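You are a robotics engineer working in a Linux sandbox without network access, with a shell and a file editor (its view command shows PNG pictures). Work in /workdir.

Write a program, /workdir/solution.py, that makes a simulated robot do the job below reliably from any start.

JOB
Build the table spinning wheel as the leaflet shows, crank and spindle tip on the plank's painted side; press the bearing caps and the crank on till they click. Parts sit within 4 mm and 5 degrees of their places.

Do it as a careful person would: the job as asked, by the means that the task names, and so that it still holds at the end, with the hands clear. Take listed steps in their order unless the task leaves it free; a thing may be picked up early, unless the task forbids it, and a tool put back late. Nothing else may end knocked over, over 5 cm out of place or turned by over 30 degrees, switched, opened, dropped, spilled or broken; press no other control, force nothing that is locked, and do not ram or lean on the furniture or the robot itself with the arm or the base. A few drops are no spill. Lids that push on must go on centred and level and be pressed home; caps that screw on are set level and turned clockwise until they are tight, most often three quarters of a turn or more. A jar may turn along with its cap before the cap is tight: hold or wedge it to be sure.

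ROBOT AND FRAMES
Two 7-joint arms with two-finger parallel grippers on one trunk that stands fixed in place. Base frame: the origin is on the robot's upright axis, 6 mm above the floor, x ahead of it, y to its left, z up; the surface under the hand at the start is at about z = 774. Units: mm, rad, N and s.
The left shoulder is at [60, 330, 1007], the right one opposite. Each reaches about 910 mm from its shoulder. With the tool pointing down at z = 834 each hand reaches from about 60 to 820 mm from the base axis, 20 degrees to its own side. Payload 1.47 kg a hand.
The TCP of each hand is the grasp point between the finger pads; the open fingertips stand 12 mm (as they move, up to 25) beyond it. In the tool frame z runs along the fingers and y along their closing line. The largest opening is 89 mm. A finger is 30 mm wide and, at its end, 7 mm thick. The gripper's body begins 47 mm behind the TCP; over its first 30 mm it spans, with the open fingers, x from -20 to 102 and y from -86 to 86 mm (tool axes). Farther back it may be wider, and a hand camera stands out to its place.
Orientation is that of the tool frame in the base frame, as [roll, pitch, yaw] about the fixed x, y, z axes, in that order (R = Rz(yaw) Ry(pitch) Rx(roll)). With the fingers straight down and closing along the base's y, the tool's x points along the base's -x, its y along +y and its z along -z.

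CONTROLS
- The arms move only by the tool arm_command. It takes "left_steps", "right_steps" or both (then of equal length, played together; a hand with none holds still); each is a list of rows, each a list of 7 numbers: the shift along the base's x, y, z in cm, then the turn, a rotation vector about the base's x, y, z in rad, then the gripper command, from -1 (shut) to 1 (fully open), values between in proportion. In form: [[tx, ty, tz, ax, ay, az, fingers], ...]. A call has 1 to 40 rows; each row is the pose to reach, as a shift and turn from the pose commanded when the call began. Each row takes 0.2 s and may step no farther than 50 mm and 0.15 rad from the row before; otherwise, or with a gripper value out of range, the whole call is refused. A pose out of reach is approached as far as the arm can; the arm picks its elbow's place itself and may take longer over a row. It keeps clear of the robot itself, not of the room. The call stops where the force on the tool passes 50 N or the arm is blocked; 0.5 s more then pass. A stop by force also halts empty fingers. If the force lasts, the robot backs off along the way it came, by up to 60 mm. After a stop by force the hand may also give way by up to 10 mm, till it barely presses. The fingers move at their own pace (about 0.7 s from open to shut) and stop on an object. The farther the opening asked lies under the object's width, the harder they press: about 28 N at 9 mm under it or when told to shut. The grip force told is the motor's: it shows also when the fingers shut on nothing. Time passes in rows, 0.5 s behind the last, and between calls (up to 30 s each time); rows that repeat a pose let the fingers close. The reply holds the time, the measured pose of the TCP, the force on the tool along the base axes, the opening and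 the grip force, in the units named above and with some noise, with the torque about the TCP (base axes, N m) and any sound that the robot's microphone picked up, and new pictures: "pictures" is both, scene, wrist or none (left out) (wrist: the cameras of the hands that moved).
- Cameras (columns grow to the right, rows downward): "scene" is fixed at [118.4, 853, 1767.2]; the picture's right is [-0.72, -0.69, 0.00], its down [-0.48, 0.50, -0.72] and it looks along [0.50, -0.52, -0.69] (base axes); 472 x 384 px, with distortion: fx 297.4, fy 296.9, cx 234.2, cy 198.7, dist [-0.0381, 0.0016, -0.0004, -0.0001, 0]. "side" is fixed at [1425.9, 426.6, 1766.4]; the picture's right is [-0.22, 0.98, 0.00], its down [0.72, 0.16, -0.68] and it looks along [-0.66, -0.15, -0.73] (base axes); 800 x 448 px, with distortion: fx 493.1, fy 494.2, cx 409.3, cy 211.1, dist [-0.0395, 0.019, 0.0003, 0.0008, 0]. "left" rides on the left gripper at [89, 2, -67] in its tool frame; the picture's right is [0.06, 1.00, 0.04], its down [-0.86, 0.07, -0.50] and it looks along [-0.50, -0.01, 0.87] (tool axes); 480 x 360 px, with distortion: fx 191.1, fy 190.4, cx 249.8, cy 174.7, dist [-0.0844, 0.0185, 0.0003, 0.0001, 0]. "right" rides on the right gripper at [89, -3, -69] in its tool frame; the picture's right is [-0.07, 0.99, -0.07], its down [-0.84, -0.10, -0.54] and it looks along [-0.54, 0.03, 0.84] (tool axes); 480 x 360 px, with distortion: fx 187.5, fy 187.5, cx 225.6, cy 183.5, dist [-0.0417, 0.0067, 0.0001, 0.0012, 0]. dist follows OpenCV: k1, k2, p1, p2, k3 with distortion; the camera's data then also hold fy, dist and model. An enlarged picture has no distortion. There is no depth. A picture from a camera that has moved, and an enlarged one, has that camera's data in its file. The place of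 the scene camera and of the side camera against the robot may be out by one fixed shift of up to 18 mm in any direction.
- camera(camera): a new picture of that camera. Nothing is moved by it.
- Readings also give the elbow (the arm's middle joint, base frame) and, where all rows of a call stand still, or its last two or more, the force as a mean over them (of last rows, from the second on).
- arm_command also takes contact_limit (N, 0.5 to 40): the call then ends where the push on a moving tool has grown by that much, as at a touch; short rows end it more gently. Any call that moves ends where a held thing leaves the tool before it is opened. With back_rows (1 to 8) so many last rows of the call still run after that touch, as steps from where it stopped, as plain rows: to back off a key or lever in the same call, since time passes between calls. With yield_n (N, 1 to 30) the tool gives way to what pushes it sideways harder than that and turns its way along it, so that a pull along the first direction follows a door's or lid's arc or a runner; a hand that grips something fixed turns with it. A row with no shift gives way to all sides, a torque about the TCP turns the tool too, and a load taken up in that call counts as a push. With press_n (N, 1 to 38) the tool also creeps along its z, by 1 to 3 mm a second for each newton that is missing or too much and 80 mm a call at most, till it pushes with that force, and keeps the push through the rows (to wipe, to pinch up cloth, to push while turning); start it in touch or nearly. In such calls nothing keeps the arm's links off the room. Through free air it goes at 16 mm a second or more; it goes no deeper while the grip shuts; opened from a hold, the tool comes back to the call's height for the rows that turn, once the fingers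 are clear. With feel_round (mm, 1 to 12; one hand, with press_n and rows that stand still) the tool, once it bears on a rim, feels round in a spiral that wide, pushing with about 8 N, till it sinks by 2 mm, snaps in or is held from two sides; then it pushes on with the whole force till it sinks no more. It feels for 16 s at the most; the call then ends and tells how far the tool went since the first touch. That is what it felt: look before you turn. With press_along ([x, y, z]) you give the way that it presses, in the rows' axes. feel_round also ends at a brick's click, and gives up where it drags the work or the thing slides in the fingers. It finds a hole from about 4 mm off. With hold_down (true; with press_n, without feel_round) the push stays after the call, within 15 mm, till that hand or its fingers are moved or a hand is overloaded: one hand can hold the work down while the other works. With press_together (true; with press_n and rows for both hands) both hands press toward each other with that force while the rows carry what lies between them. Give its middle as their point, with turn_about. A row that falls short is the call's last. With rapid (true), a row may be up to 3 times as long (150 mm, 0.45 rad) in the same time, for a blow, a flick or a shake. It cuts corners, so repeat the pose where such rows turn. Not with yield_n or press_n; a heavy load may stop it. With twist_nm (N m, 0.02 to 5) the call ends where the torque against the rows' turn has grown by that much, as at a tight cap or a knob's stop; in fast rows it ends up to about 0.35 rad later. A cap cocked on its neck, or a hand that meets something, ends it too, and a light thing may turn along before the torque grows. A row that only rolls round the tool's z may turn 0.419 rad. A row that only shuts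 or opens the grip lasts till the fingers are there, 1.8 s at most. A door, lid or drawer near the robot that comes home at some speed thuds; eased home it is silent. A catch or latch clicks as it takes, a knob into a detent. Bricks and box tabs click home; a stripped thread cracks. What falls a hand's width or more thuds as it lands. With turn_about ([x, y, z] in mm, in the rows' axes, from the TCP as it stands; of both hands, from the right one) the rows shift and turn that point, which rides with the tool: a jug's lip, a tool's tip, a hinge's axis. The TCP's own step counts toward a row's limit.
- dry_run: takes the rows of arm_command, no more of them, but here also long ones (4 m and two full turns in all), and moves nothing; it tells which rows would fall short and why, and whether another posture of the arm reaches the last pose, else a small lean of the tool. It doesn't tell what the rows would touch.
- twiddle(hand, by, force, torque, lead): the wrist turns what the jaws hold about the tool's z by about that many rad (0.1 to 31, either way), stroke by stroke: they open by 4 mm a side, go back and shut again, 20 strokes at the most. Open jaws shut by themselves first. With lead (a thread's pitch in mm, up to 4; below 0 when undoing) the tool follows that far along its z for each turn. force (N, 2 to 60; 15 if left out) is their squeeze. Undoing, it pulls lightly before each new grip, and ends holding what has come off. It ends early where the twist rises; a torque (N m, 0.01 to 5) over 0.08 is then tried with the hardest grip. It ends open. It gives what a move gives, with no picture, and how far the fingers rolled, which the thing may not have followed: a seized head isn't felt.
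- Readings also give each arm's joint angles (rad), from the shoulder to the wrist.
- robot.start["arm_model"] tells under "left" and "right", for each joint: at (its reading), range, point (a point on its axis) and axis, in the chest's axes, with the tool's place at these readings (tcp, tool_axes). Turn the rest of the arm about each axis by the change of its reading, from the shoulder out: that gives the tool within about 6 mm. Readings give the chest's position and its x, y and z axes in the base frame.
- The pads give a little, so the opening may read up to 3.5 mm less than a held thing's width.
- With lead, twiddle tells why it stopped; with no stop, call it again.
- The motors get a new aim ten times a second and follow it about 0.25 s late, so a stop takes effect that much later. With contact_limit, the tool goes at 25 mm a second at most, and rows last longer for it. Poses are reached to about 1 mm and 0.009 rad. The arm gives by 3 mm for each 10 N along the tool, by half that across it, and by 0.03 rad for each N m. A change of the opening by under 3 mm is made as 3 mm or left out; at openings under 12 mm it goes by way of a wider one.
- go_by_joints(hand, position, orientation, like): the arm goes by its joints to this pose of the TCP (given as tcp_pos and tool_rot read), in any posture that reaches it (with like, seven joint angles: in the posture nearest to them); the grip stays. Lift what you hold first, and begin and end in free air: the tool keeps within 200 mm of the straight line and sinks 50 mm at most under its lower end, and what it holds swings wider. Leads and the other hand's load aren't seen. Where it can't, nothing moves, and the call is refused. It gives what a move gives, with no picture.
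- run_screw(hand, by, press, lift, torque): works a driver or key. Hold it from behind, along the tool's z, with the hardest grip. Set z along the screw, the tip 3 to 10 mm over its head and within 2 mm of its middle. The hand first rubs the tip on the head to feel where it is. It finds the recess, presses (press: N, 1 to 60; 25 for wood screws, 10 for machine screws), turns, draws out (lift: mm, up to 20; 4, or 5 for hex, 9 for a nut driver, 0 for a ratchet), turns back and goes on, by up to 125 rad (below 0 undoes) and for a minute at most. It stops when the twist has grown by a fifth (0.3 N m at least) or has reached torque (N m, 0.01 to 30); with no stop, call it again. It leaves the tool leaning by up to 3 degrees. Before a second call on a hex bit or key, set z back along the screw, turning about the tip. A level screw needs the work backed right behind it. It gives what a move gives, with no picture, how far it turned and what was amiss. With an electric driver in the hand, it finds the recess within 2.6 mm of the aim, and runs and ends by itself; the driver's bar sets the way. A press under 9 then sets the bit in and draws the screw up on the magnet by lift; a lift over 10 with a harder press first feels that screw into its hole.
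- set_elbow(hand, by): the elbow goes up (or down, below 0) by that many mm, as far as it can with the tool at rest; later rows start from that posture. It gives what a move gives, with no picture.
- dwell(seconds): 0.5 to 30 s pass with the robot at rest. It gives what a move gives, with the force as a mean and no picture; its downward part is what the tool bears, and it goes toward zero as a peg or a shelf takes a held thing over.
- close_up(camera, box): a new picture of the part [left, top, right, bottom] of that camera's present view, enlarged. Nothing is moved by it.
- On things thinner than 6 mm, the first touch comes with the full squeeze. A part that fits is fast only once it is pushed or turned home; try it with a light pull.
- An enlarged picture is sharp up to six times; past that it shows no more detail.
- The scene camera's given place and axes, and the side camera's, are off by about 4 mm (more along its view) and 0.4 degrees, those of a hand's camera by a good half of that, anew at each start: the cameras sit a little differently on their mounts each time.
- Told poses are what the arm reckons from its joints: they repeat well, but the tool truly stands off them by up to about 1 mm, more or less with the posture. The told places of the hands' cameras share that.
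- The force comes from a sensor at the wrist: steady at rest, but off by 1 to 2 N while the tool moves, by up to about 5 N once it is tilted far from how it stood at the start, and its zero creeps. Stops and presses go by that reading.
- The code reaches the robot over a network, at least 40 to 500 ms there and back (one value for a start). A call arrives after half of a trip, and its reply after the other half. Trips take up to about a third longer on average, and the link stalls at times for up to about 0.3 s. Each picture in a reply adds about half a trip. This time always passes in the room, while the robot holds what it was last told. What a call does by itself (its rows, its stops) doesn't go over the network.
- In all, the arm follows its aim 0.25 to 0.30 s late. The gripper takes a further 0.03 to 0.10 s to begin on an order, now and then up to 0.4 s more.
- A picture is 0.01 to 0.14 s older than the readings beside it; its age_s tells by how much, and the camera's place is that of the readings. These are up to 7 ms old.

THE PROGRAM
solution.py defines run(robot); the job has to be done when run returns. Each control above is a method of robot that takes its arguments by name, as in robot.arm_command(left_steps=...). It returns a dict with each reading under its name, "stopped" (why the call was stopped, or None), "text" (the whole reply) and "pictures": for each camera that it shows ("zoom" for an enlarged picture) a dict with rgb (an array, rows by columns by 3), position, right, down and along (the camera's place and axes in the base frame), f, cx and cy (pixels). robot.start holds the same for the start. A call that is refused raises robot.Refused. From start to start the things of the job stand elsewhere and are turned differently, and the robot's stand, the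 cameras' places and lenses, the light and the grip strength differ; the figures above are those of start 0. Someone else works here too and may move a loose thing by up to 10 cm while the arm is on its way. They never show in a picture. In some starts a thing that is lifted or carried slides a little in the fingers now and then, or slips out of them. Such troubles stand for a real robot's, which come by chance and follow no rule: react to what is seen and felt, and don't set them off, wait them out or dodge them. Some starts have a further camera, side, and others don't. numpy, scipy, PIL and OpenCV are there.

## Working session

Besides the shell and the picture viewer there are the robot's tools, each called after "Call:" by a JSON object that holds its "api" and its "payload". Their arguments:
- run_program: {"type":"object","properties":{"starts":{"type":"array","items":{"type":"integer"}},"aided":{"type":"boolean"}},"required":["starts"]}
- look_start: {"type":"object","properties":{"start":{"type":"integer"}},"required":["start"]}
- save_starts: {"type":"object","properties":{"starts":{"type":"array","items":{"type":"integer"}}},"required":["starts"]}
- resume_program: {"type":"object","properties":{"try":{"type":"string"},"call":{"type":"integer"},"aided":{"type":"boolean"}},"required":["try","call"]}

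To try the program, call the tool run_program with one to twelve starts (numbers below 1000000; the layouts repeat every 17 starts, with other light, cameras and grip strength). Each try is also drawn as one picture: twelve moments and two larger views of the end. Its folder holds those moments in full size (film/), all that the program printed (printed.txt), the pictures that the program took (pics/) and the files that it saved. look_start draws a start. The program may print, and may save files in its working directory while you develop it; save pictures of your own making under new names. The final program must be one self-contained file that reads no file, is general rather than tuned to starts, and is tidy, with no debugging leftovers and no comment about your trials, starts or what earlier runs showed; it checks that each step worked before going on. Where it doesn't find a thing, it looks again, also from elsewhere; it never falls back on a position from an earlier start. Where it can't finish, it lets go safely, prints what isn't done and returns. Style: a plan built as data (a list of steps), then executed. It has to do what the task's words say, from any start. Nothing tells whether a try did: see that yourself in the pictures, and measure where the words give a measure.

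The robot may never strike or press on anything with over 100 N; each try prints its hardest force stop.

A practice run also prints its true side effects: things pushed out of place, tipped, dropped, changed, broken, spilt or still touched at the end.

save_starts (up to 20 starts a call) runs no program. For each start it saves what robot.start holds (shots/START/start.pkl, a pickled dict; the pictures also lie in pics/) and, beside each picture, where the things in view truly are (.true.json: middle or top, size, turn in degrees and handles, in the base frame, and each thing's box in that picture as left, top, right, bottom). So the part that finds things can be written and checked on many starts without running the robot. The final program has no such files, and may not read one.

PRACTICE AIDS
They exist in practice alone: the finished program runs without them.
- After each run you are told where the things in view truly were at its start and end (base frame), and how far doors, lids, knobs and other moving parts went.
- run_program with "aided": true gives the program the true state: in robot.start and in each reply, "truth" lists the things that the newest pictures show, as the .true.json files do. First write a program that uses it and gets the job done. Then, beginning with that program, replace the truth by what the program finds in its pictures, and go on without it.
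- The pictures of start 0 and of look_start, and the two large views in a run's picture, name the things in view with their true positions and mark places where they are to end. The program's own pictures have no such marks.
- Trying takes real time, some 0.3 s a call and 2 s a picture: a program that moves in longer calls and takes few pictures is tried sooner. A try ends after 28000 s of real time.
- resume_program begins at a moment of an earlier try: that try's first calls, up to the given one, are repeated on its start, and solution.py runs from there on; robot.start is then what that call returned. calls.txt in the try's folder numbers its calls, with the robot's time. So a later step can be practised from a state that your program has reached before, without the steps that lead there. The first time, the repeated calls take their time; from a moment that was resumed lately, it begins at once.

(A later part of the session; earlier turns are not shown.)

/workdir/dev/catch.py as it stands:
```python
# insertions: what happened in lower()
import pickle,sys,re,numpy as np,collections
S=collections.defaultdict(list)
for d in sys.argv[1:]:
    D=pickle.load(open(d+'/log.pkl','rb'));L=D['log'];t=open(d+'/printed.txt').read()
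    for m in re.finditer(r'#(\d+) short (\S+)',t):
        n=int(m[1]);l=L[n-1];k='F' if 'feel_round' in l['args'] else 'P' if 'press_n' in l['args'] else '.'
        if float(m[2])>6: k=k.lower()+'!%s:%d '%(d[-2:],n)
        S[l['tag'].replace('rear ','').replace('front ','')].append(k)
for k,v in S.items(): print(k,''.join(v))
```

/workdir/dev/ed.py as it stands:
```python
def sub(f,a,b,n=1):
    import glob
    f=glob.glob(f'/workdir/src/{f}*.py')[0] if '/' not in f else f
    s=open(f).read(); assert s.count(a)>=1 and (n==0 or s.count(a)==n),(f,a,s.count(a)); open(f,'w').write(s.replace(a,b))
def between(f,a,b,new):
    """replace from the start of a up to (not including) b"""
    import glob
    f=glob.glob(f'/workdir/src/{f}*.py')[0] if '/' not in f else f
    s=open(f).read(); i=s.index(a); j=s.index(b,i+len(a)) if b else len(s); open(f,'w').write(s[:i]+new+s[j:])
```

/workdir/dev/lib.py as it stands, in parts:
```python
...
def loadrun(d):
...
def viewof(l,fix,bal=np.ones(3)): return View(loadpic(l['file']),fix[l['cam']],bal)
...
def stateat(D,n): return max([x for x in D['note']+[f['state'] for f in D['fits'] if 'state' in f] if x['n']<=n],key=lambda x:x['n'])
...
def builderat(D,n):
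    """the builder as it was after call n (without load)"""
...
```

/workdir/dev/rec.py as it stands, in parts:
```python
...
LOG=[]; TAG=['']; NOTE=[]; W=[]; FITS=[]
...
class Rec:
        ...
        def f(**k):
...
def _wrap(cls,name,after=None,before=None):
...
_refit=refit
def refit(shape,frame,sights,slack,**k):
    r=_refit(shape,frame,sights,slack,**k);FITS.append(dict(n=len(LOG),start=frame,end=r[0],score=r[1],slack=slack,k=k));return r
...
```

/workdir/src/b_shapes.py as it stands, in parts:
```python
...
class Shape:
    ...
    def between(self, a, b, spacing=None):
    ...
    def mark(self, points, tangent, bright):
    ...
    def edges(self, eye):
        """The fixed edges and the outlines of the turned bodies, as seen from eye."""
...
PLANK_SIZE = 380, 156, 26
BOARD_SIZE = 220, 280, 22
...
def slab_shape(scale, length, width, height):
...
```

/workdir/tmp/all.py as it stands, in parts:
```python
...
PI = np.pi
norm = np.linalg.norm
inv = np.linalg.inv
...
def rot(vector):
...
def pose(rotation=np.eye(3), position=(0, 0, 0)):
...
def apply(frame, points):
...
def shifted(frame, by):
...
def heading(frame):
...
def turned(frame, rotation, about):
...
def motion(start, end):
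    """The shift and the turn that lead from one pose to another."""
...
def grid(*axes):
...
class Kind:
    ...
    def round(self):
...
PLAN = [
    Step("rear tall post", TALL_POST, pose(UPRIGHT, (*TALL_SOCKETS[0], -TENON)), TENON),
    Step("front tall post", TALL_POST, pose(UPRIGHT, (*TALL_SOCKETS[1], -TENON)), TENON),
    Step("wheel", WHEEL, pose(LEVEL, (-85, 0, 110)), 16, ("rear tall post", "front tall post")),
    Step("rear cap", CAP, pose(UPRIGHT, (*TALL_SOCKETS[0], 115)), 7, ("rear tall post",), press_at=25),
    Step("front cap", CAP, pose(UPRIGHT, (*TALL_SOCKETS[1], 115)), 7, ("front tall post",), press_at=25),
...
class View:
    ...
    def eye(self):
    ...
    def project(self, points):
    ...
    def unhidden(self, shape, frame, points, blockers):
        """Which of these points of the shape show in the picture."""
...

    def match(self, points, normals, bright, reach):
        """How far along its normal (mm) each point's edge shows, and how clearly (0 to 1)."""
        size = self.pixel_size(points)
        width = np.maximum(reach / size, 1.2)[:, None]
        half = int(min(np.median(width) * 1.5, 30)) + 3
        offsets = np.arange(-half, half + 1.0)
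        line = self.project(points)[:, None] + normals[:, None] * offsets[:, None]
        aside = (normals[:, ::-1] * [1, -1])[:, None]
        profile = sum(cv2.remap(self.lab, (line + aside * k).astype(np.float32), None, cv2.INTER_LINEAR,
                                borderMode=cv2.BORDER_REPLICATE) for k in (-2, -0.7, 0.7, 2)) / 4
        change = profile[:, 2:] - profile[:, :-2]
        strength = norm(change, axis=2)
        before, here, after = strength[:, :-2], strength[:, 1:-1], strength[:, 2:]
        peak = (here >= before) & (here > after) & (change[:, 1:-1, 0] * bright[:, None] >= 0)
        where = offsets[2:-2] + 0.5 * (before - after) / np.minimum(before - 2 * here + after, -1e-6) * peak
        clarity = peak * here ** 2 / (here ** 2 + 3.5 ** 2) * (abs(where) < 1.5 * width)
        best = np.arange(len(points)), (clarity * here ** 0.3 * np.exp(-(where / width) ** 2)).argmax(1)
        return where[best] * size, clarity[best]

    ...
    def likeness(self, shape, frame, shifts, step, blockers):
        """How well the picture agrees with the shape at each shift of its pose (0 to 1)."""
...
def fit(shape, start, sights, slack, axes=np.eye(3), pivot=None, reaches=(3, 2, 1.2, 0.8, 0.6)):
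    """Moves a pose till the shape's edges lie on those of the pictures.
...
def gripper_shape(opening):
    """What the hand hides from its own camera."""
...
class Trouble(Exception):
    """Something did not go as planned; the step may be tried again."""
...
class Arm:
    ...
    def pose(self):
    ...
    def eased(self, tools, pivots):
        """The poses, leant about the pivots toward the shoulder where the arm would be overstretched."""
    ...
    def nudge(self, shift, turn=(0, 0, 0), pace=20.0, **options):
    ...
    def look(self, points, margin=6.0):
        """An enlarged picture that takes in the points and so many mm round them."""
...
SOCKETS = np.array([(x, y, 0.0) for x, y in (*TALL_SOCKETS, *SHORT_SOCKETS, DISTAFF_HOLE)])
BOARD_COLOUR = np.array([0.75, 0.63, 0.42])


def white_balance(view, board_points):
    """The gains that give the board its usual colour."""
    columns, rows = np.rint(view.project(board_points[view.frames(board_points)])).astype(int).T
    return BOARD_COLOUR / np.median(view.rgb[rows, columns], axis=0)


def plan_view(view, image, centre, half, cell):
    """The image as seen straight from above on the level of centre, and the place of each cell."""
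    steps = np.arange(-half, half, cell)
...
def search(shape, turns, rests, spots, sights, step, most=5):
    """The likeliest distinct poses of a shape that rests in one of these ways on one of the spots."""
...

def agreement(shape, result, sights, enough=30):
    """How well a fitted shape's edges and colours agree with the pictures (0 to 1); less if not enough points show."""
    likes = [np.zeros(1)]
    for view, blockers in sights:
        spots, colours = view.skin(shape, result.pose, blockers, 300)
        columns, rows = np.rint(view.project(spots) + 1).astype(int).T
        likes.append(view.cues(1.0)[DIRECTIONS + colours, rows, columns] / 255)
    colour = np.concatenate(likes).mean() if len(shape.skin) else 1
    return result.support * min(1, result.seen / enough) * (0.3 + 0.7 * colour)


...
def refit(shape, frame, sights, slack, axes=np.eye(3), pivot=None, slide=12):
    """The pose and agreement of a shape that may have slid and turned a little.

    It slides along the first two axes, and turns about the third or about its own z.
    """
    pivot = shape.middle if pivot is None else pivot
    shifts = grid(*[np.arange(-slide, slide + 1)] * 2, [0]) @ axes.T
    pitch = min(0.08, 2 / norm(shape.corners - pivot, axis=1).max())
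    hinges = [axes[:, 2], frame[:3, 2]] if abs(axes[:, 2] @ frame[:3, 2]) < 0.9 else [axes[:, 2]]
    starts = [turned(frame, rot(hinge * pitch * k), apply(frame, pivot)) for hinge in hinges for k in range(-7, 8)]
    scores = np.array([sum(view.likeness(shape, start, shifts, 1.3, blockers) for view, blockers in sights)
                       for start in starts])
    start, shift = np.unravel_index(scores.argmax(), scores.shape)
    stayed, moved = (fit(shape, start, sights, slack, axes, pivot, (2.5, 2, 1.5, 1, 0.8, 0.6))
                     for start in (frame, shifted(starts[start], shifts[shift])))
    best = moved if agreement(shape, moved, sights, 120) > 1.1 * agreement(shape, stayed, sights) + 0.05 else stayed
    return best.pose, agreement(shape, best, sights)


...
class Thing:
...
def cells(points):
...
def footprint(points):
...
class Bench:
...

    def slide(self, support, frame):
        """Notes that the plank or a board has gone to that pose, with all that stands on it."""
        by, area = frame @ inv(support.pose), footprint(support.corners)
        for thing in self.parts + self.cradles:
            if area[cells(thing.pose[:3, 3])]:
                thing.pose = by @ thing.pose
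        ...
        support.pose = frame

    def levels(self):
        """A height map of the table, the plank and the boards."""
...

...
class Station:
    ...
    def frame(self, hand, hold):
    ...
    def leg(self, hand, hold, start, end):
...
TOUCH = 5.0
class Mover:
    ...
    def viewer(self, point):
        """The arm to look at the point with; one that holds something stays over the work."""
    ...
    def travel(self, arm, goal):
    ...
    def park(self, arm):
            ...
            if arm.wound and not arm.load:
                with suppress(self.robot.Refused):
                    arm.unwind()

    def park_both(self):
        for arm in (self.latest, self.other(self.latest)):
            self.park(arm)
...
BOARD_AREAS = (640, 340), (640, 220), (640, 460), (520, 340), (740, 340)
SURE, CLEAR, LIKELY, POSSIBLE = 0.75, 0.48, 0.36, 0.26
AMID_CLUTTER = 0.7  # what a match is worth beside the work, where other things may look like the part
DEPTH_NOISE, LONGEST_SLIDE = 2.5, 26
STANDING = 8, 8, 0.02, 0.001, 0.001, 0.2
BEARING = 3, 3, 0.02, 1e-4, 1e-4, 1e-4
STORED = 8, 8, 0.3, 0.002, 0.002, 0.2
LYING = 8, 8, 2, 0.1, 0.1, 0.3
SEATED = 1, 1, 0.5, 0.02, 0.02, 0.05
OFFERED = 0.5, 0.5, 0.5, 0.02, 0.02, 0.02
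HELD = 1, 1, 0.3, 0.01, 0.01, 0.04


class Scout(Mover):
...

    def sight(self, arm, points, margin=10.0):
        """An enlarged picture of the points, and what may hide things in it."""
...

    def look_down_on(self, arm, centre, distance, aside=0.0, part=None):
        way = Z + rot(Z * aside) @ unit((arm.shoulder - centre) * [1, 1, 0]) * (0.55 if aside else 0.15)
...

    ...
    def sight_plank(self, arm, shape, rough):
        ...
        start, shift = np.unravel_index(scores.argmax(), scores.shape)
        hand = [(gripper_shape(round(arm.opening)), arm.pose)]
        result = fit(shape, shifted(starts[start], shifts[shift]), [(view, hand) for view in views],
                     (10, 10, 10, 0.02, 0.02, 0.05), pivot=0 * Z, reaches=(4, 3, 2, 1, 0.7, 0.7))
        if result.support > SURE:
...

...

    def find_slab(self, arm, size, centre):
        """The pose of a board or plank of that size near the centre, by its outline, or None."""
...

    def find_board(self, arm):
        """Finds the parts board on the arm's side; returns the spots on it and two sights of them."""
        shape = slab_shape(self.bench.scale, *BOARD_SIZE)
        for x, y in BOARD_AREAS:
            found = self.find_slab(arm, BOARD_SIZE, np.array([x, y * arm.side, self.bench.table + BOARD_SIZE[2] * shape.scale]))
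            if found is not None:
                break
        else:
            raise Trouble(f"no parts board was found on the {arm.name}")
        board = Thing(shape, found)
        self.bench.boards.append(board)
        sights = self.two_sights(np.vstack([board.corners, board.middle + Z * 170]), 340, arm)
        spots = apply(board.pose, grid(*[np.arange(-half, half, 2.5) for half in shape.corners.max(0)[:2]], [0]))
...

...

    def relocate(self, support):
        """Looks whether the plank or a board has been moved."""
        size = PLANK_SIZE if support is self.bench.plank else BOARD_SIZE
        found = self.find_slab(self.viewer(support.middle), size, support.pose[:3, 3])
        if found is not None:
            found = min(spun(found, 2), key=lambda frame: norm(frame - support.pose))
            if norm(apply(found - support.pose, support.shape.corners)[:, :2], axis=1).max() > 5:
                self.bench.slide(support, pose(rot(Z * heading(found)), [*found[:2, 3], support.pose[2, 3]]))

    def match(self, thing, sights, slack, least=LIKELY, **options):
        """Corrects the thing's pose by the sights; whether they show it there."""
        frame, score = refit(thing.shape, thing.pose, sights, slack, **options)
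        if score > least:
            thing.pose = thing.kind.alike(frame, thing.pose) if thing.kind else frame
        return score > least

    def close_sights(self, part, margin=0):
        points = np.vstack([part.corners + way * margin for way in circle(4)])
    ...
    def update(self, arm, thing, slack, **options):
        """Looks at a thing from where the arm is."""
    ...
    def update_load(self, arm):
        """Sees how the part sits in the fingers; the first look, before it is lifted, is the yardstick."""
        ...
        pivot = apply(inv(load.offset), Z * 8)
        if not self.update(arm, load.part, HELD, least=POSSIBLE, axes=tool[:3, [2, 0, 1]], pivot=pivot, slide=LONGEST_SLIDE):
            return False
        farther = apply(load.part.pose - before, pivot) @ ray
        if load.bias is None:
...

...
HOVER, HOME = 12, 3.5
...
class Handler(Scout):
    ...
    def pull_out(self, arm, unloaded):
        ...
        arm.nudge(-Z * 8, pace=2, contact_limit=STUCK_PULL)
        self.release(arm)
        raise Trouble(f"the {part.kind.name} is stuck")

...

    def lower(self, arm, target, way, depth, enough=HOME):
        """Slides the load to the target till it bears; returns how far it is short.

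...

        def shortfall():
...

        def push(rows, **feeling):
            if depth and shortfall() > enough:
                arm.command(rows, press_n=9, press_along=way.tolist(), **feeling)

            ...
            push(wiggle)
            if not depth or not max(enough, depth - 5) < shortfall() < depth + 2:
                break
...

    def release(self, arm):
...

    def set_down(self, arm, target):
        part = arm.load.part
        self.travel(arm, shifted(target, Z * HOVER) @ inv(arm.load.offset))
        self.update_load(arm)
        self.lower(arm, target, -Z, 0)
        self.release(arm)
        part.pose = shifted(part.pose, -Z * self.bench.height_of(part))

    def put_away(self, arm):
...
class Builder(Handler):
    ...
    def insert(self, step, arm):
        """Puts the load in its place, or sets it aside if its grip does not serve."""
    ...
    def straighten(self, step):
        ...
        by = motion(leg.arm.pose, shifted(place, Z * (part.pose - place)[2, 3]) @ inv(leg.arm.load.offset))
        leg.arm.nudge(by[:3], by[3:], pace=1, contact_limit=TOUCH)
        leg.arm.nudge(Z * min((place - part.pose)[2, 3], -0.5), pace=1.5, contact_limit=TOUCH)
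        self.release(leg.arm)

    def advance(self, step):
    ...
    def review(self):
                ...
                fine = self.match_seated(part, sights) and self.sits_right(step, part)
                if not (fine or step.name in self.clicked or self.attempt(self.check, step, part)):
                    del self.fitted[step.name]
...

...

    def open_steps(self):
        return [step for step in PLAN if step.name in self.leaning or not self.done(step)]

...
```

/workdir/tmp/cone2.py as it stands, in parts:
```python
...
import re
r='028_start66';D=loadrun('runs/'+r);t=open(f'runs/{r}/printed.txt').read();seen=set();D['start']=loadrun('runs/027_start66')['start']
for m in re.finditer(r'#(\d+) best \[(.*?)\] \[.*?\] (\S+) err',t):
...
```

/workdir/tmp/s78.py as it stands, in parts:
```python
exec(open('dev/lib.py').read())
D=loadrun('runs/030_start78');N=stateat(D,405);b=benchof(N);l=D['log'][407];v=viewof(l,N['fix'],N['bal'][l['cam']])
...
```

View /workdir/tmp/a.png

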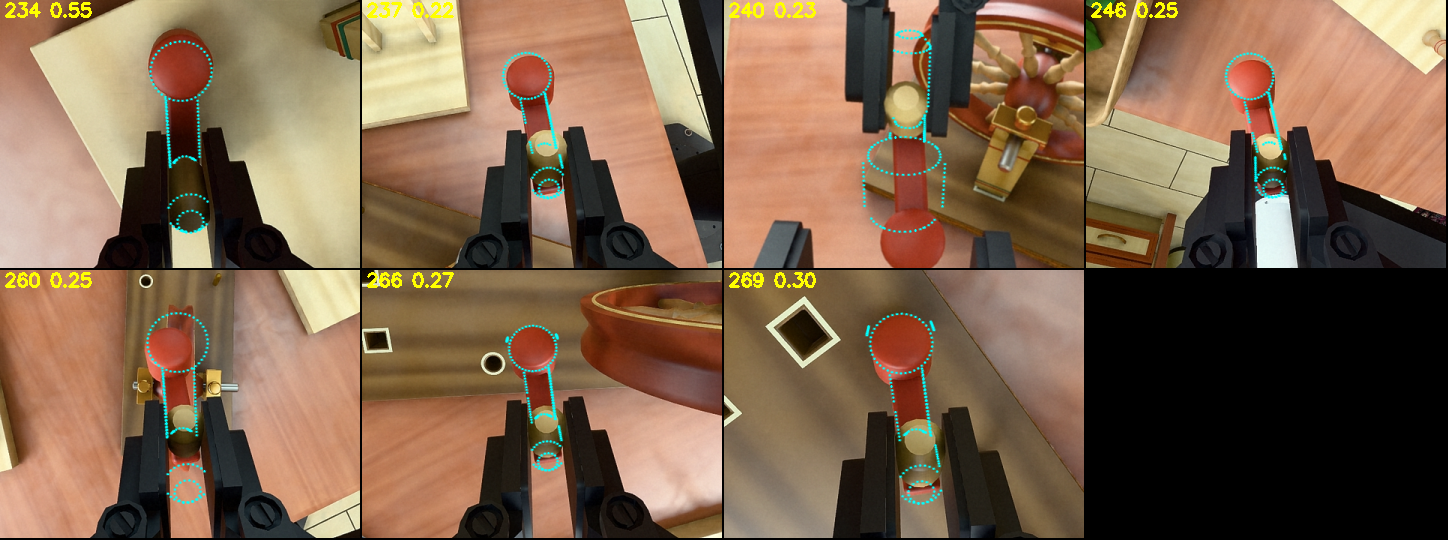

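```bash
cd /workdir; grep -n -B1 "^def slab_shape\|^def plank_shape" src/b_shapes.py; grep -n "slab\|relocate\|lower\b\|set_down\|refit" dev/rec.py dev/stock.py dev/catch.py | cut -c1-260; python3 - <<'E'
import sys;sys.path.insert(0,'dev')
from ed import *
# --- relocation
between('h_','    def slide(self','    def levels(self','''    def standing_on(self, support):
        area = footprint(support.corners)
        return [thing for thing in self.parts + self.cradles if area[cells(thing.pose[:3, 3])]]

    def slide(self, support, frame):
        """Notes that the plank or a board has gone to that pose, with all that stands on it."""
        by, area = frame @ inv(support.pose), footprint(support.corners)
        for thing in self.standing_on(support):
            thing.pose = by @ thing.pose
        self.holes = [apply(by, hole) if area[cells(hole)] else hole for hole in self.holes]
        support.pose = frame

''')
between('k_','    def sight(self','    def look_down_on','''    def hand_blockers(self):
        return ([(gripper_shape(round(arm.opening)), arm.pose) for arm in self.arms]
                + [(arm.load.part.shape, arm.pose @ arm.load.offset) for arm in self.arms if arm.load])

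    def sight(self, arm, points, margin=10.0):
        """An enlarged picture of the points, and what may hide things in it."""
        blockers = [(thing.shape, thing.pose) for thing in self.bench.parts + self.bench.supports]
        return arm.look(points, margin), blockers + self.hand_blockers()

''')
sub('k_','''        hand = [(gripper_shape(round(arm.opening)), arm.pose)]
        result = fit(shape, shifted(starts[start], shifts[shift]), [(view, hand) for view in views],
''','''        result = fit(shape, shifted(starts[start], shifts[shift]), [(view, self.hand_blockers()) for view in views],
''')
between('k_','    def find_slab','        board = Thing(shape, found)','''    def find_board(self, arm):
        """Finds the parts board on the arm's side; returns the spots on it and two sights of them."""
        shape = slab_shape(self.bench.scale, *BOARD_SIZE)
        for x, y in BOARD_AREAS:
            centre = np.array([x, y * arm.side, self.bench.table + BOARD_SIZE[2] * shape.scale])
            self.look_down_on(arm, centre, 470)
            found = find_slab(shape, pose(position=centre), [(arm.look(centre, shape.radius + 100), self.hand_blockers())])
            if found.support > 0.5:
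                break
        else:
            raise Trouble(f"no parts board was found on the {arm.name}")
''')
sub('k_','board = Thing(shape, found)','board = Thing(shape, found.pose)')
between('k_','    def relocate','    def match(self','''    def relocate(self, support):
        """Looks whether the plank or a board has been moved, by its own edges and those of all that stands on it."""
        bench, arm, centre = self.bench, self.viewer(support.middle), support.pose[:3, 3]
        self.look_down_on(arm, centre, 470)
        view, blockers = self.sight(arm, centre, support.shape.radius + 100)
        whole = slab_shape(bench.scale, *(PLANK_SIZE if support is bench.plank else BOARD_SIZE))
        for thing in bench.standing_on(support) + [support] * (support is bench.plank):
            rows, local = thing.shape.edges(apply(inv(thing.pose), view.eye))[::3], inv(support.pose) @ thing.pose
            points, *ways = np.hsplit(rows[view.unhidden(thing.shape, thing.pose, rows[:, :3], blockers)], 3)
            whole.mark(apply(local, points), *(way @ local[:3, :3].T for way in ways))
        sights = [(view, self.hand_blockers())]
        stayed = fit(whole, support.pose, sights, STANDING, reaches=(4, 2, 1.5))
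        moved = find_slab(whole, support.pose, sights)
        if moved.support > max(CLEAR, stayed.support + 0.1):
            bench.slide(support, pose(rot(Z * heading(moved.pose)), [*moved.pose[:2, 3], centre[2]]))

''')
sub('g_','''def agreement(shape''','''def find_slab(shape, near, sights):
    """The best fit of a board or the plank, up to 150 mm and a quarter turn from that pose."""
    spots = grid(np.arange(-150, 150, 5), np.arange(-200, 200, 5), [0]) + near[:3, 3]
    fits = [fit(shape, start, sights, STANDING, reaches=(8, 6, 4, 2, 1.5))
            for start in search(shape, 2, [pose(rot(Z * (heading(near) - PI / 2)))], spots, sights, 5)]
    return max(fits, key=lambda result: result.support * min(1, result.seen / 120))


def agreement(shape''')
sub('k_','''STANDING = 8, 8, 0.02, 0.001, 0.001, 0.2
BEARING = 3, 3, 0.02, 1e-4, 1e-4, 1e-4
STORED = 8, 8, 0.3, 0.002, 0.002, 0.2
LYING = 8, 8, 2, 0.1, 0.1, 0.3
SEATED = 1, 1, 0.5, 0.02, 0.02, 0.05
OFFERED = 0.5, 0.5, 0.5, 0.02, 0.02, 0.02
HELD = 1, 1, 0.3, 0.01, 0.01, 0.04
''','')
sub('g_','''BOARD_COLOUR = np.array([0.75, 0.63, 0.42])
''','''BOARD_COLOUR = np.array([0.75, 0.63, 0.42])

# How far a fit may shift (mm) and turn (rad) a thing.
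STANDING = 8, 8, 0.02, 0.001, 0.001, 0.2
BEARING = 3, 3, 0.02, 1e-4, 1e-4, 1e-4
STORED = 8, 8, 0.3, 0.002, 0.002, 0.2
LYING = 8, 8, 2, 0.1, 0.1, 0.3
SEATED = 1, 1, 0.5, 0.02, 0.02, 0.05
OFFERED = 0.5, 0.5, 0.5, 0.02, 0.02, 0.02
HELD = 1, 1, 0.3, 0.01, 0.01, 0.04
''')
# --- wide in-hand search
between('g_','def refit','    scores = np.array([sum(view.likeness(shape, start, shifts, 1.3','''def refit(shape, frame, sights, slack, axes=np.eye(3), pivot=None, slide=12, droop=0):
    """The pose and agreement of a shape that may have slid and turned a little.

    It slides along the first two axes, and turns about the third or about its own z;
    it may also have swung about the third by as much as droop.
    """
    pivot = shape.middle if pivot is None else pivot
    shifts = grid(*[np.arange(-slide, slide + 1)] * 2, [0]) @ axes.T
    pitch, hinge = min(0.08, 2 / norm(shape.corners - pivot, axis=1).max()), axes[:, 2]
    twists = [rot(frame[:3, 2] * pitch * k) for k in (range(-6, 7) if abs(hinge @ frame[:3, 2]) < 0.9 else [0])]
    turns = [rot(hinge * pitch * k) for k in range(-7, 8)] + twists
    turns += [rot(hinge * by) @ twist for by in np.arange(-droop, droop, 2 * pitch) for twist in twists[::2]]
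    starts = [turned(frame, turn, apply(frame, pivot)) for turn in turns]
''')
sub('k_','''        if not self.update(arm, load.part, HELD, least=POSSIBLE, axes=tool[:3, [2, 0, 1]], pivot=pivot, slide=LONGEST_SLIDE):
            return False
''','''        sights = [self.sight(arm, load.part.corners)]
        if not any(self.match(load.part, sights, HELD, least, axes=tool[:3, [2, 0, 1]], pivot=pivot, slide=LONGEST_SLIDE, droop=droop)
                   for least, droop in ((LIKELY, 0), (LIKELY, WIDEST_DROOP), (POSSIBLE, 0))):
            return False
''')
sub('k_','DEPTH_NOISE, LONGEST_SLIDE = 2.5, 26','DEPTH_NOISE, LONGEST_SLIDE, WIDEST_DROOP = 2.5, 26, 1.2')
# --- set down by feel
between('l_','    def set_down','        self.release(arm)\n        part.pose = shifted(part.pose, -Z * self.bench.height_of','''    def set_down(self, arm, target):
        """Lowers the load toward that pose till it bears, and lets go."""
        part, above = arm.load.part, shifted(target, Z * LONGEST_SLIDE) @ inv(arm.load.offset)
        self.travel(arm, arm.eased(above, above[:3, 3]))
        self.update_load(arm)
        by = motion(arm.pose, shifted(target, -Z * 5) @ inv(arm.load.offset))
        arm.nudge(by[:3], by[3:], pace=2.5, contact_limit=TOUCH)
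''')
sub('l_','def lower(self, arm, target, way, depth, enough=HOME):','def lower(self, arm, target, way, depth, enough):')
sub('l_','if depth and shortfall() > enough:','if shortfall() > enough:')
sub('l_','if not depth or not max(enough','if not max(enough')
E
```

```text
132-
133:def plank_shape(scale):
--
147-
148:def slab_shape(scale, length, width, height):
dev/rec.py:36:_refit=refit
dev/rec.py:37:def refit(shape,frame,sights,slack,**k):
dev/rec.py:38:    r=_refit(shape,frame,sights,slack,**k);FITS.append(dict(n=len(LOG),start=frame,end=r[0],score=r[1],slack=slack,k=k));return r
dev/rec.py:65:_wrap(Scout,'find_slab',lambda s,r,b,arm,size,c:print('  #%d slab'%len(LOG),None if r is None else r[:3,3]-c))
dev/rec.py:72:_wrap(Handler,'lower',lambda s,r,b,arm,*a:print('  #%d short %.1f w %.1f'%(len(LOG),r,arm.opening)))
dev/stock.py:4:    txt=open('runs/'+run+'/printed.txt').read();ns=[int(x) for x in re.findall(r'#(\d+) slab \[',txt)[:2]];looks=[]
dev/catch.py:1:# insertions: what happened in lower()
dev/catch.py:8:        if float(m[2])>6: k=k.lower()+'!%s:%d '%(d[-2:],n)
```

```bash
cd /workdir; export OMP_NUM_THREADS=1 OPENBLAS_NUM_THREADS=1; python3 - <<'E'
import sys;sys.path.insert(0,'dev')
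from ed import *
sub('m_','if not (fine or step.name in self.clicked or self.attempt','if not (fine or self.joined(step) or self.attempt')
sub('m_','''    def open_steps(self):''','''    def joined(self, step):
        """Whether a click has made the step's part fast, so that it cannot come out by itself."""
        return any(later.name in self.clicked for later in PLAN[PLAN.index(step):])

    def open_steps(self):''')
sub('m_','''        leg.arm.nudge(by[:3], by[3:], pace=1, contact_limit=TOUCH)
        leg.arm.nudge(Z * min((place - part.pose)[2, 3], -0.5), pace=1.5, contact_limit=TOUCH)
        self.release(leg.arm)
''','''        with suppress(self.robot.Refused):
            leg.arm.nudge(by[:3], by[3:], pace=1, contact_limit=TOUCH)
            leg.arm.nudge(Z * min((place - part.pose)[2, 3], -0.5), pace=1.5, contact_limit=TOUCH)
        self.release(leg.arm)
''')
sub('dev/rec.py',"_wrap(Scout,'find_slab',lambda s,r,b,arm,size,c:print('  #%d slab'%len(LOG),None if r is None else r[:3,3]-c))",
'''_fs=find_slab
def find_slab(shape,near,sights):
    r=_fs(shape,near,sights);print('  #%d slab'%len(LOG),r.pose[:3,3]-near[:3,3],'%.2f'%r.support);return r''')
E
cat > dev/reloc.py <<'E'
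# replay of relocate: as recorded, and with the model displaced on purpose
exec(open('dev/lib.py').read())
import re
rng=np.random.default_rng(0)
for r in sys.argv[1:]:
    D=loadrun('runs/'+r);t=open(f'runs/{r}/printed.txt').read();out=[]
    M=list(re.finditer(r'#(\d+) slab (\[.*?\]|None)',t))[2:]
    for k,m in list(enumerate(M))[:3]+(list(enumerate(M))[-3:] if len(M)>3 and '78' not in r else []):
        n=int(m[1]);l=D['log'][n-1];res=[]
        for trial in range(2):
            w=builderat(D,n-1);N=stateat(D,n-1);b=w.bench;v=viewof(l,N['fix'],N['bal'][l['cam']])
            s=min(b.supports,key=lambda s:norm(v.project(s.pose[:3,3])-v.size/2));P=s.pose.copy()
            w.look_down_on=lambda *a:None
            for a in w.arms: a.look=lambda *a:v
            if trial:
                a=rng.uniform(0,7);T=b.standing_on(s);b.standing_on=lambda s:T;b.slide(s,shifted(turned(P,rot(Z*rng.uniform(-.2,.2)),P[:3,3]),rng.uniform(5,90)*np.array([np.cos(a),np.sin(a),0])))
            S=[];_f=find_slab
            def find_slab(*a):
                x=_f(*a);S.append(x.support);return x
            w.relocate(s);find_slab=_f
            res.append('%.0f(%.2f)'%(norm(apply(s.pose-P,s.shape.corners),axis=1).max(),S[0]))
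        out.append('%s%s'%('P' if s is b.plank else 'b','/'.join(res).replace('0.','.')))
    print(r,' '.join(out),flush=True)
E
(timeout 560 python3 dev/reloc.py 030_start78 030_start77 030_start73 030_start80 030_start81 030_start87 027_start66 > tmp/r1.txt 2>&1 &  timeout 560 python3 dev/reloc.py 027_start61 027_start63 027_start64 027_start71 027_start72 023_start37 023_start39 > tmp/r2.txt 2>&1; wait); cat tmp/r1.txt tmp/r2.txt
```

```text
030_start78 P0(.41)/27(.41) b0(.98)/4(.98) b0(.96)/1(.96)
030_start77 P0(.60)/1(.59) b0(.74)/0(.72) b0(.64)/1(.63) P0(.56)/1(.56) b0(.97)/1(.97) b0(.99)/1(.99)
030_start73 P0(.37)/75(.38) b0(.99)/5(.99) b0(.97)/0(.97)
030_start80 P0(.57)/5(.56) P0(.65)/5(.61) b0(.98)/1(.98) P0(.59)/1(.56) b0(.98)/1(.98) b0(.99)/0(.99)
030_start81 P0(.40)/70(.35) b0(.59)/5(.58) b0(.96)/0(.96) P0(.36)/76(.37) b0(.99)/5(.99) b0(.96)/0(.96)
030_start87 P0(.45)/1(.50) b0(.57)/1(.57) b0(.52)/0(.52) P0(.39)/73(.36) b0(.98)/0(.98) b0(.99)/1(.99)
027_start66 P0(.65)/0(.65) b0(.48)/115(.39) b0(.56)/0(.56) P0(.46)/26(.46) b0(.99)/0(.99) b0(.99)/0(.99)
027_start61 P0(.45)/27(.44) b0(.50)/0(.49) b0(.70)/1(.71) P0(.42)/28(.42) b0(.99)/0(.99) b0(.98)/0(.98)
027_start63 P0(.81)/0(.81) b0(.75)/0(.74) b0(.70)/1(.68) P0(.59)/1(.55) b0(.98)/0(.98) b0(.99)/0(.99)
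027_start64 P0(.64)/1(.64) b0(.66)/1(.65) b0(.51)/1(.52) P0(.53)/1(.51) b0(.98)/1(.98) b0(.96)/1(.96)
027_start71 P0(.66)/1(.66) b0(.68)/1(.68) b0(.56)/0(.56) P0(.55)/78(.44) b0(.98)/1(.98) b0(.97)/0(.97)
027_start72 P0(.46)/80(.46) b0(.41)/95(.41) b0(.60)/0(.61) P0(.36)/73(.33) b0(.99)/0(.99) b0(.96)/0(.96)
023_start37 P0(.55)/1(.54) b0(.66)/0(.63) b0(.92)/1(.91) P0(.54)/1(.53) b0(.98)/0(.98) b0(.95)/0(.95)
023_start39 P0(.52)/1(.54) b0(.52)/0(.51) b0(.49)/0(.54) P0(.40)/37(.41) b0(.98)/4(.98) b0(.95)/1(.95)
```

```bash
cd /workdir; ls; wc -l src/*; cat src/g_finding.py
```

```text
__pycache__
bak
dev
pics
runs
shots
solution.py
src
start0
tmp
   111 src/a_geometry.py
   284 src/b_shapes.py
    87 src/c_parts.py
   195 src/d_vision.py
    73 src/e_gripper.py
   239 src/f_arm.py
   167 src/g_finding.py
   165 src/h_bench.py
   335 src/i_planner.py
    90 src/j_mover.py
   281 src/k_scout.py
   202 src/l_handler.py
   353 src/m_builder.py
  2582 total
# ---------------------------------------------------------------------------- finding things

SOCKETS = np.array([(x, y, 0.0) for x, y in (*TALL_SOCKETS, *SHORT_SOCKETS, DISTAFF_HOLE)])
BOARD_COLOUR = np.array([0.75, 0.63, 0.42])

# How far a fit may shift (mm) and turn (rad) a thing.
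STANDING = 8, 8, 0.02, 0.001, 0.001, 0.2
BEARING = 3, 3, 0.02, 1e-4, 1e-4, 1e-4
STORED = 8, 8, 0.3, 0.002, 0.002, 0.2
LYING = 8, 8, 2, 0.1, 0.1, 0.3
SEATED = 1, 1, 0.5, 0.02, 0.02, 0.05
OFFERED = 0.5, 0.5, 0.5, 0.02, 0.02, 0.02
HELD = 1, 1, 0.3, 0.01, 0.01, 0.04


def white_balance(view, board_points):
    """The gains that give the board its usual colour."""
    columns, rows = np.rint(view.project(board_points[view.frames(board_points)])).astype(int).T
    return BOARD_COLOUR / np.median(view.rgb[rows, columns], axis=0)


def plan_view(view, image, centre, half, cell):
    """The image as seen straight from above on the level of centre, and the place of each cell."""
    steps = np.arange(-half, half, cell)
    places = (grid(steps, steps, [0]) + centre).reshape(len(steps), len(steps), 3)
    pixels = view.project(places).astype(np.float32)
    return cv2.remap(image, pixels, None, cv2.INTER_LINEAR, borderMode=cv2.BORDER_REPLICATE), places


def spot_plank(view, centre, scale):
    """A rough pose of the plank from its five dark sockets in bright frames, or None."""
    light, places = plan_view(view, np.ascontiguousarray(view.lab[..., 0]), centre, 450, 1.5)
    frames = cv2.dilate(light, np.ones((6, 6)))
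    around = np.sort([np.roll(frames, np.rint(way[:2] * 7).astype(int), (0, 1)) for way in circle(8)], axis=0)[1]
    hole = cv2.GaussianBlur(light, (0, 0), 2.2)
    contrast = cv2.GaussianBlur((around - hole) / (around + 15), (0, 0), 1)
    peaks = np.argwhere((contrast == cv2.dilate(contrast, np.ones((11, 11)))) & (contrast > 0.2))
    peaks = peaks[np.argsort(-contrast[tuple(peaks.T)])[:60]]
    spots, pattern = places[tuple(peaks.T)] @ [1, 1j, 0], SOCKETS @ [1, 1j, 0] * scale
    best, found = 3.5, None
    for a, b in itertools.permutations(spots, 2):
        gain = (b - a) / (pattern[3] - pattern[0])
        if 0.85 < abs(gain) < 1.15:
            matched = spots[abs((a + gain * (pattern - pattern[0]))[:, None] - spots).argmin(1)]
            gain, origin = np.polyfit(pattern, matched, 1)
            miss = abs(gain * pattern + origin - matched).max()
            if miss < best:
                position = view.eye + ([origin.real, origin.imag, centre[2]] - view.eye) / abs(gain)
                best, found = miss, pose(rot(Z * np.angle(gain)), position)
    return found


Sighting = namedtuple("Sighting", "arm camera plank scale information")


def calibrate(sightings, arms, felt_heights=()):
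    """The plank's pose and size and the cameras' true seats, from views of the plank and touches on it."""
    arm_noise = np.diag([0.3, 0.3, 0.3, 0.0007, 0.0007, 0.0007]) ** 2
    whiteners = [inv(np.linalg.cholesky(inv(seen.information) + arm_noise)) for seen in sightings]

    def unpack(x):
        seats = {arm: pose(rot(seat[3:]), seat[:3]) for arm, seat in zip(arms, x[5:].reshape(-1, 6))}
        return pose(rot(Z * x[3]), x[:3]), x[4], seats

    def misses(x):
        plank, scale, seats = unpack(x)
        rows = [x[5:] / ([4, 4, 8, 0.006, 0.006, 0.006] * len(arms)), [(scale - USUAL_SCALE) / 0.03],
                np.subtract(felt_heights, plank[2, 3]) / 0.4]
        for seen, whiten in zip(sightings, whiteners):
            found = seen.camera @ seats[seen.arm] @ scaled(seen.plank, scale / seen.scale)
            rows.append(whiten @ np.r_[(found - plank)[:3, 3], rotvec(found @ inv(plank))])
        return np.concatenate(rows)

    last = sightings[-1].camera @ sightings[-1].plank
    start = np.r_[last[:3, 3], heading(last), sightings[-1].scale, np.zeros(6 * len(arms))]
    solution = least_squares(misses, start, x_scale="jac")
    return *unpack(solution.x), abs(solution.fun).max()


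def resting(shape, down):
    """The shape's pose when it rests on z = 0 with that direction down."""
    rotation = swing(down, -Z)
    return pose(rotation, [*(rotation @ -shape.middle)[:2], -(shape.corners @ rotation[2]).min()])


def leanings(kind, scale):
    """Poses in which a part leans on something, with its lowest point on z = 0."""
    shape, sides = kind.shape(scale), [-Y] if kind.round else circle(8)[:8 // kind.turns]
    slopes = np.linspace(-PI / 2, PI / 2, int(PI * shape.radius / 13) + 3)[1:-1]
    return [resting(shape, side * np.cos(slope) + Z * np.sin(slope)) for side in sides for slope in slopes]


def headings(frame, turns, count):
    """The pose turned about the vertical in so many steps, but for those that look alike."""
    span = 2 * PI / (turns if abs(frame[2, 2]) > 0.99 else 1)
    count = max(1, round(count * span / (2 * PI))) if span > 1 else 1
    return [pose(rot(Z * span * k / count)) @ frame for k in range(count)]


def search(shape, turns, rests, spots, sights, step, most=5):
    """The likeliest distinct poses of a shape that rests in one of these ways on one of the spots."""
    found = []
    tiles = np.unique((spots - spots.min(0)) // (50 * step), axis=0, return_inverse=True)[1].ravel()
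    frames = [frame for rest in rests for frame in
              headings(rest, turns, 3.5 * norm(apply(rest, shape.corners)[:, :2], axis=1).max() / step)]
    for tile in (spots[tiles == k] for k in np.unique(tiles)):
        middle = tile.mean(0)
        for frame in frames:
            scores = np.mean([np.sqrt(view.likeness(shape, shifted(frame, middle), tile - middle, step, []))
                              for view, _ in sights], axis=0)
            found.append((scores.max(), shifted(frame, tile[scores.argmax()])))
    distinct = []
    for _, frame in sorted(found, key=lambda entry: -entry[0]):
        if len(distinct) < most and all(norm(apply(frame - other, shape.corners), axis=1).max() > 4 * step
                                        for other in distinct):
            distinct.append(frame)
    return distinct


def find_slab(shape, near, sights):
    """The best fit of a board or the plank, up to 150 mm and a quarter turn from that pose."""
    spots = grid(np.arange(-150, 150, 5), np.arange(-200, 200, 5), [0]) + near[:3, 3]
    fits = [fit(shape, start, sights, STANDING, reaches=(8, 6, 4, 2, 1.5))
            for start in search(shape, 2, [pose(rot(Z * (heading(near) - PI / 2)))], spots, sights, 5)]
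    return max(fits, key=lambda result: result.support * min(1, result.seen / 120))


def agreement(shape, result, sights, enough=30):
    """How well a fitted shape's edges and colours agree with the pictures (0 to 1); less if not enough points show."""
    likes = [np.zeros(1)]
    for view, blockers in sights:
        spots, colours = view.skin(shape, result.pose, blockers, 300)
        columns, rows = np.rint(view.project(spots) + 1).astype(int).T
        likes.append(view.cues(1.0)[DIRECTIONS + colours, rows, columns] / 255)
    colour = np.concatenate(likes).mean() if len(shape.skin) else 1
    return result.support * min(1, result.seen / enough) * (0.3 + 0.7 * colour)


def right_way_round(wheel, sights):
    """The wheel's pose or the reversed one, whichever the ends of its axle agree with."""
    ends, slack = axle_ends_shape(wheel.shape.scale), (3, 3, 0.5, 0.01, 0.01, 0.01)
    return max(wheel.pose, wheel.pose @ pose(rot(Y * PI)),
               key=lambda frame: fit(ends, frame, sights, slack, reaches=(4, 3, 2, 1.2, 1)).support)


def refit(shape, frame, sights, slack, axes=np.eye(3), pivot=None, slide=12, droop=0):
    """The pose and agreement of a shape that may have slid and turned a little.

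    It slides along the first two axes, and turns about the third or about its own z;
    it may also have swung about the third by as much as droop.
    """
    pivot = shape.middle if pivot is None else pivot
    shifts = grid(*[np.arange(-slide, slide + 1)] * 2, [0]) @ axes.T
    pitch, hinge = min(0.08, 2 / norm(shape.corners - pivot, axis=1).max()), axes[:, 2]
    twists = [rot(frame[:3, 2] * pitch * k) for k in (range(-6, 7) if abs(hinge @ frame[:3, 2]) < 0.9 else [0])]
    turns = [rot(hinge * pitch * k) for k in range(-7, 8)] + twists
    turns += [rot(hinge * by) @ twist for by in np.arange(-droop, droop, 2 * pitch) for twist in twists[::2]]
    starts = [turned(frame, turn, apply(frame, pivot)) for turn in turns]
    scores = np.array([sum(view.likeness(shape, start, shifts, 1.3, blockers) for view, blockers in sights)
                       for start in starts])
    start, shift = np.unravel_index(scores.argmax(), scores.shape)
    stayed, moved = (fit(shape, start, sights, slack, axes, pivot, (2.5, 2, 1.5, 1, 0.8, 0.6))
                     for start in (frame, shifted(starts[start], shifts[shift])))
    best = moved if agreement(shape, moved, sights, 120) > 1.1 * agreement(shape, stayed, sights) + 0.05 else stayed
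    return best.pose, agreement(shape, best, sights)
```

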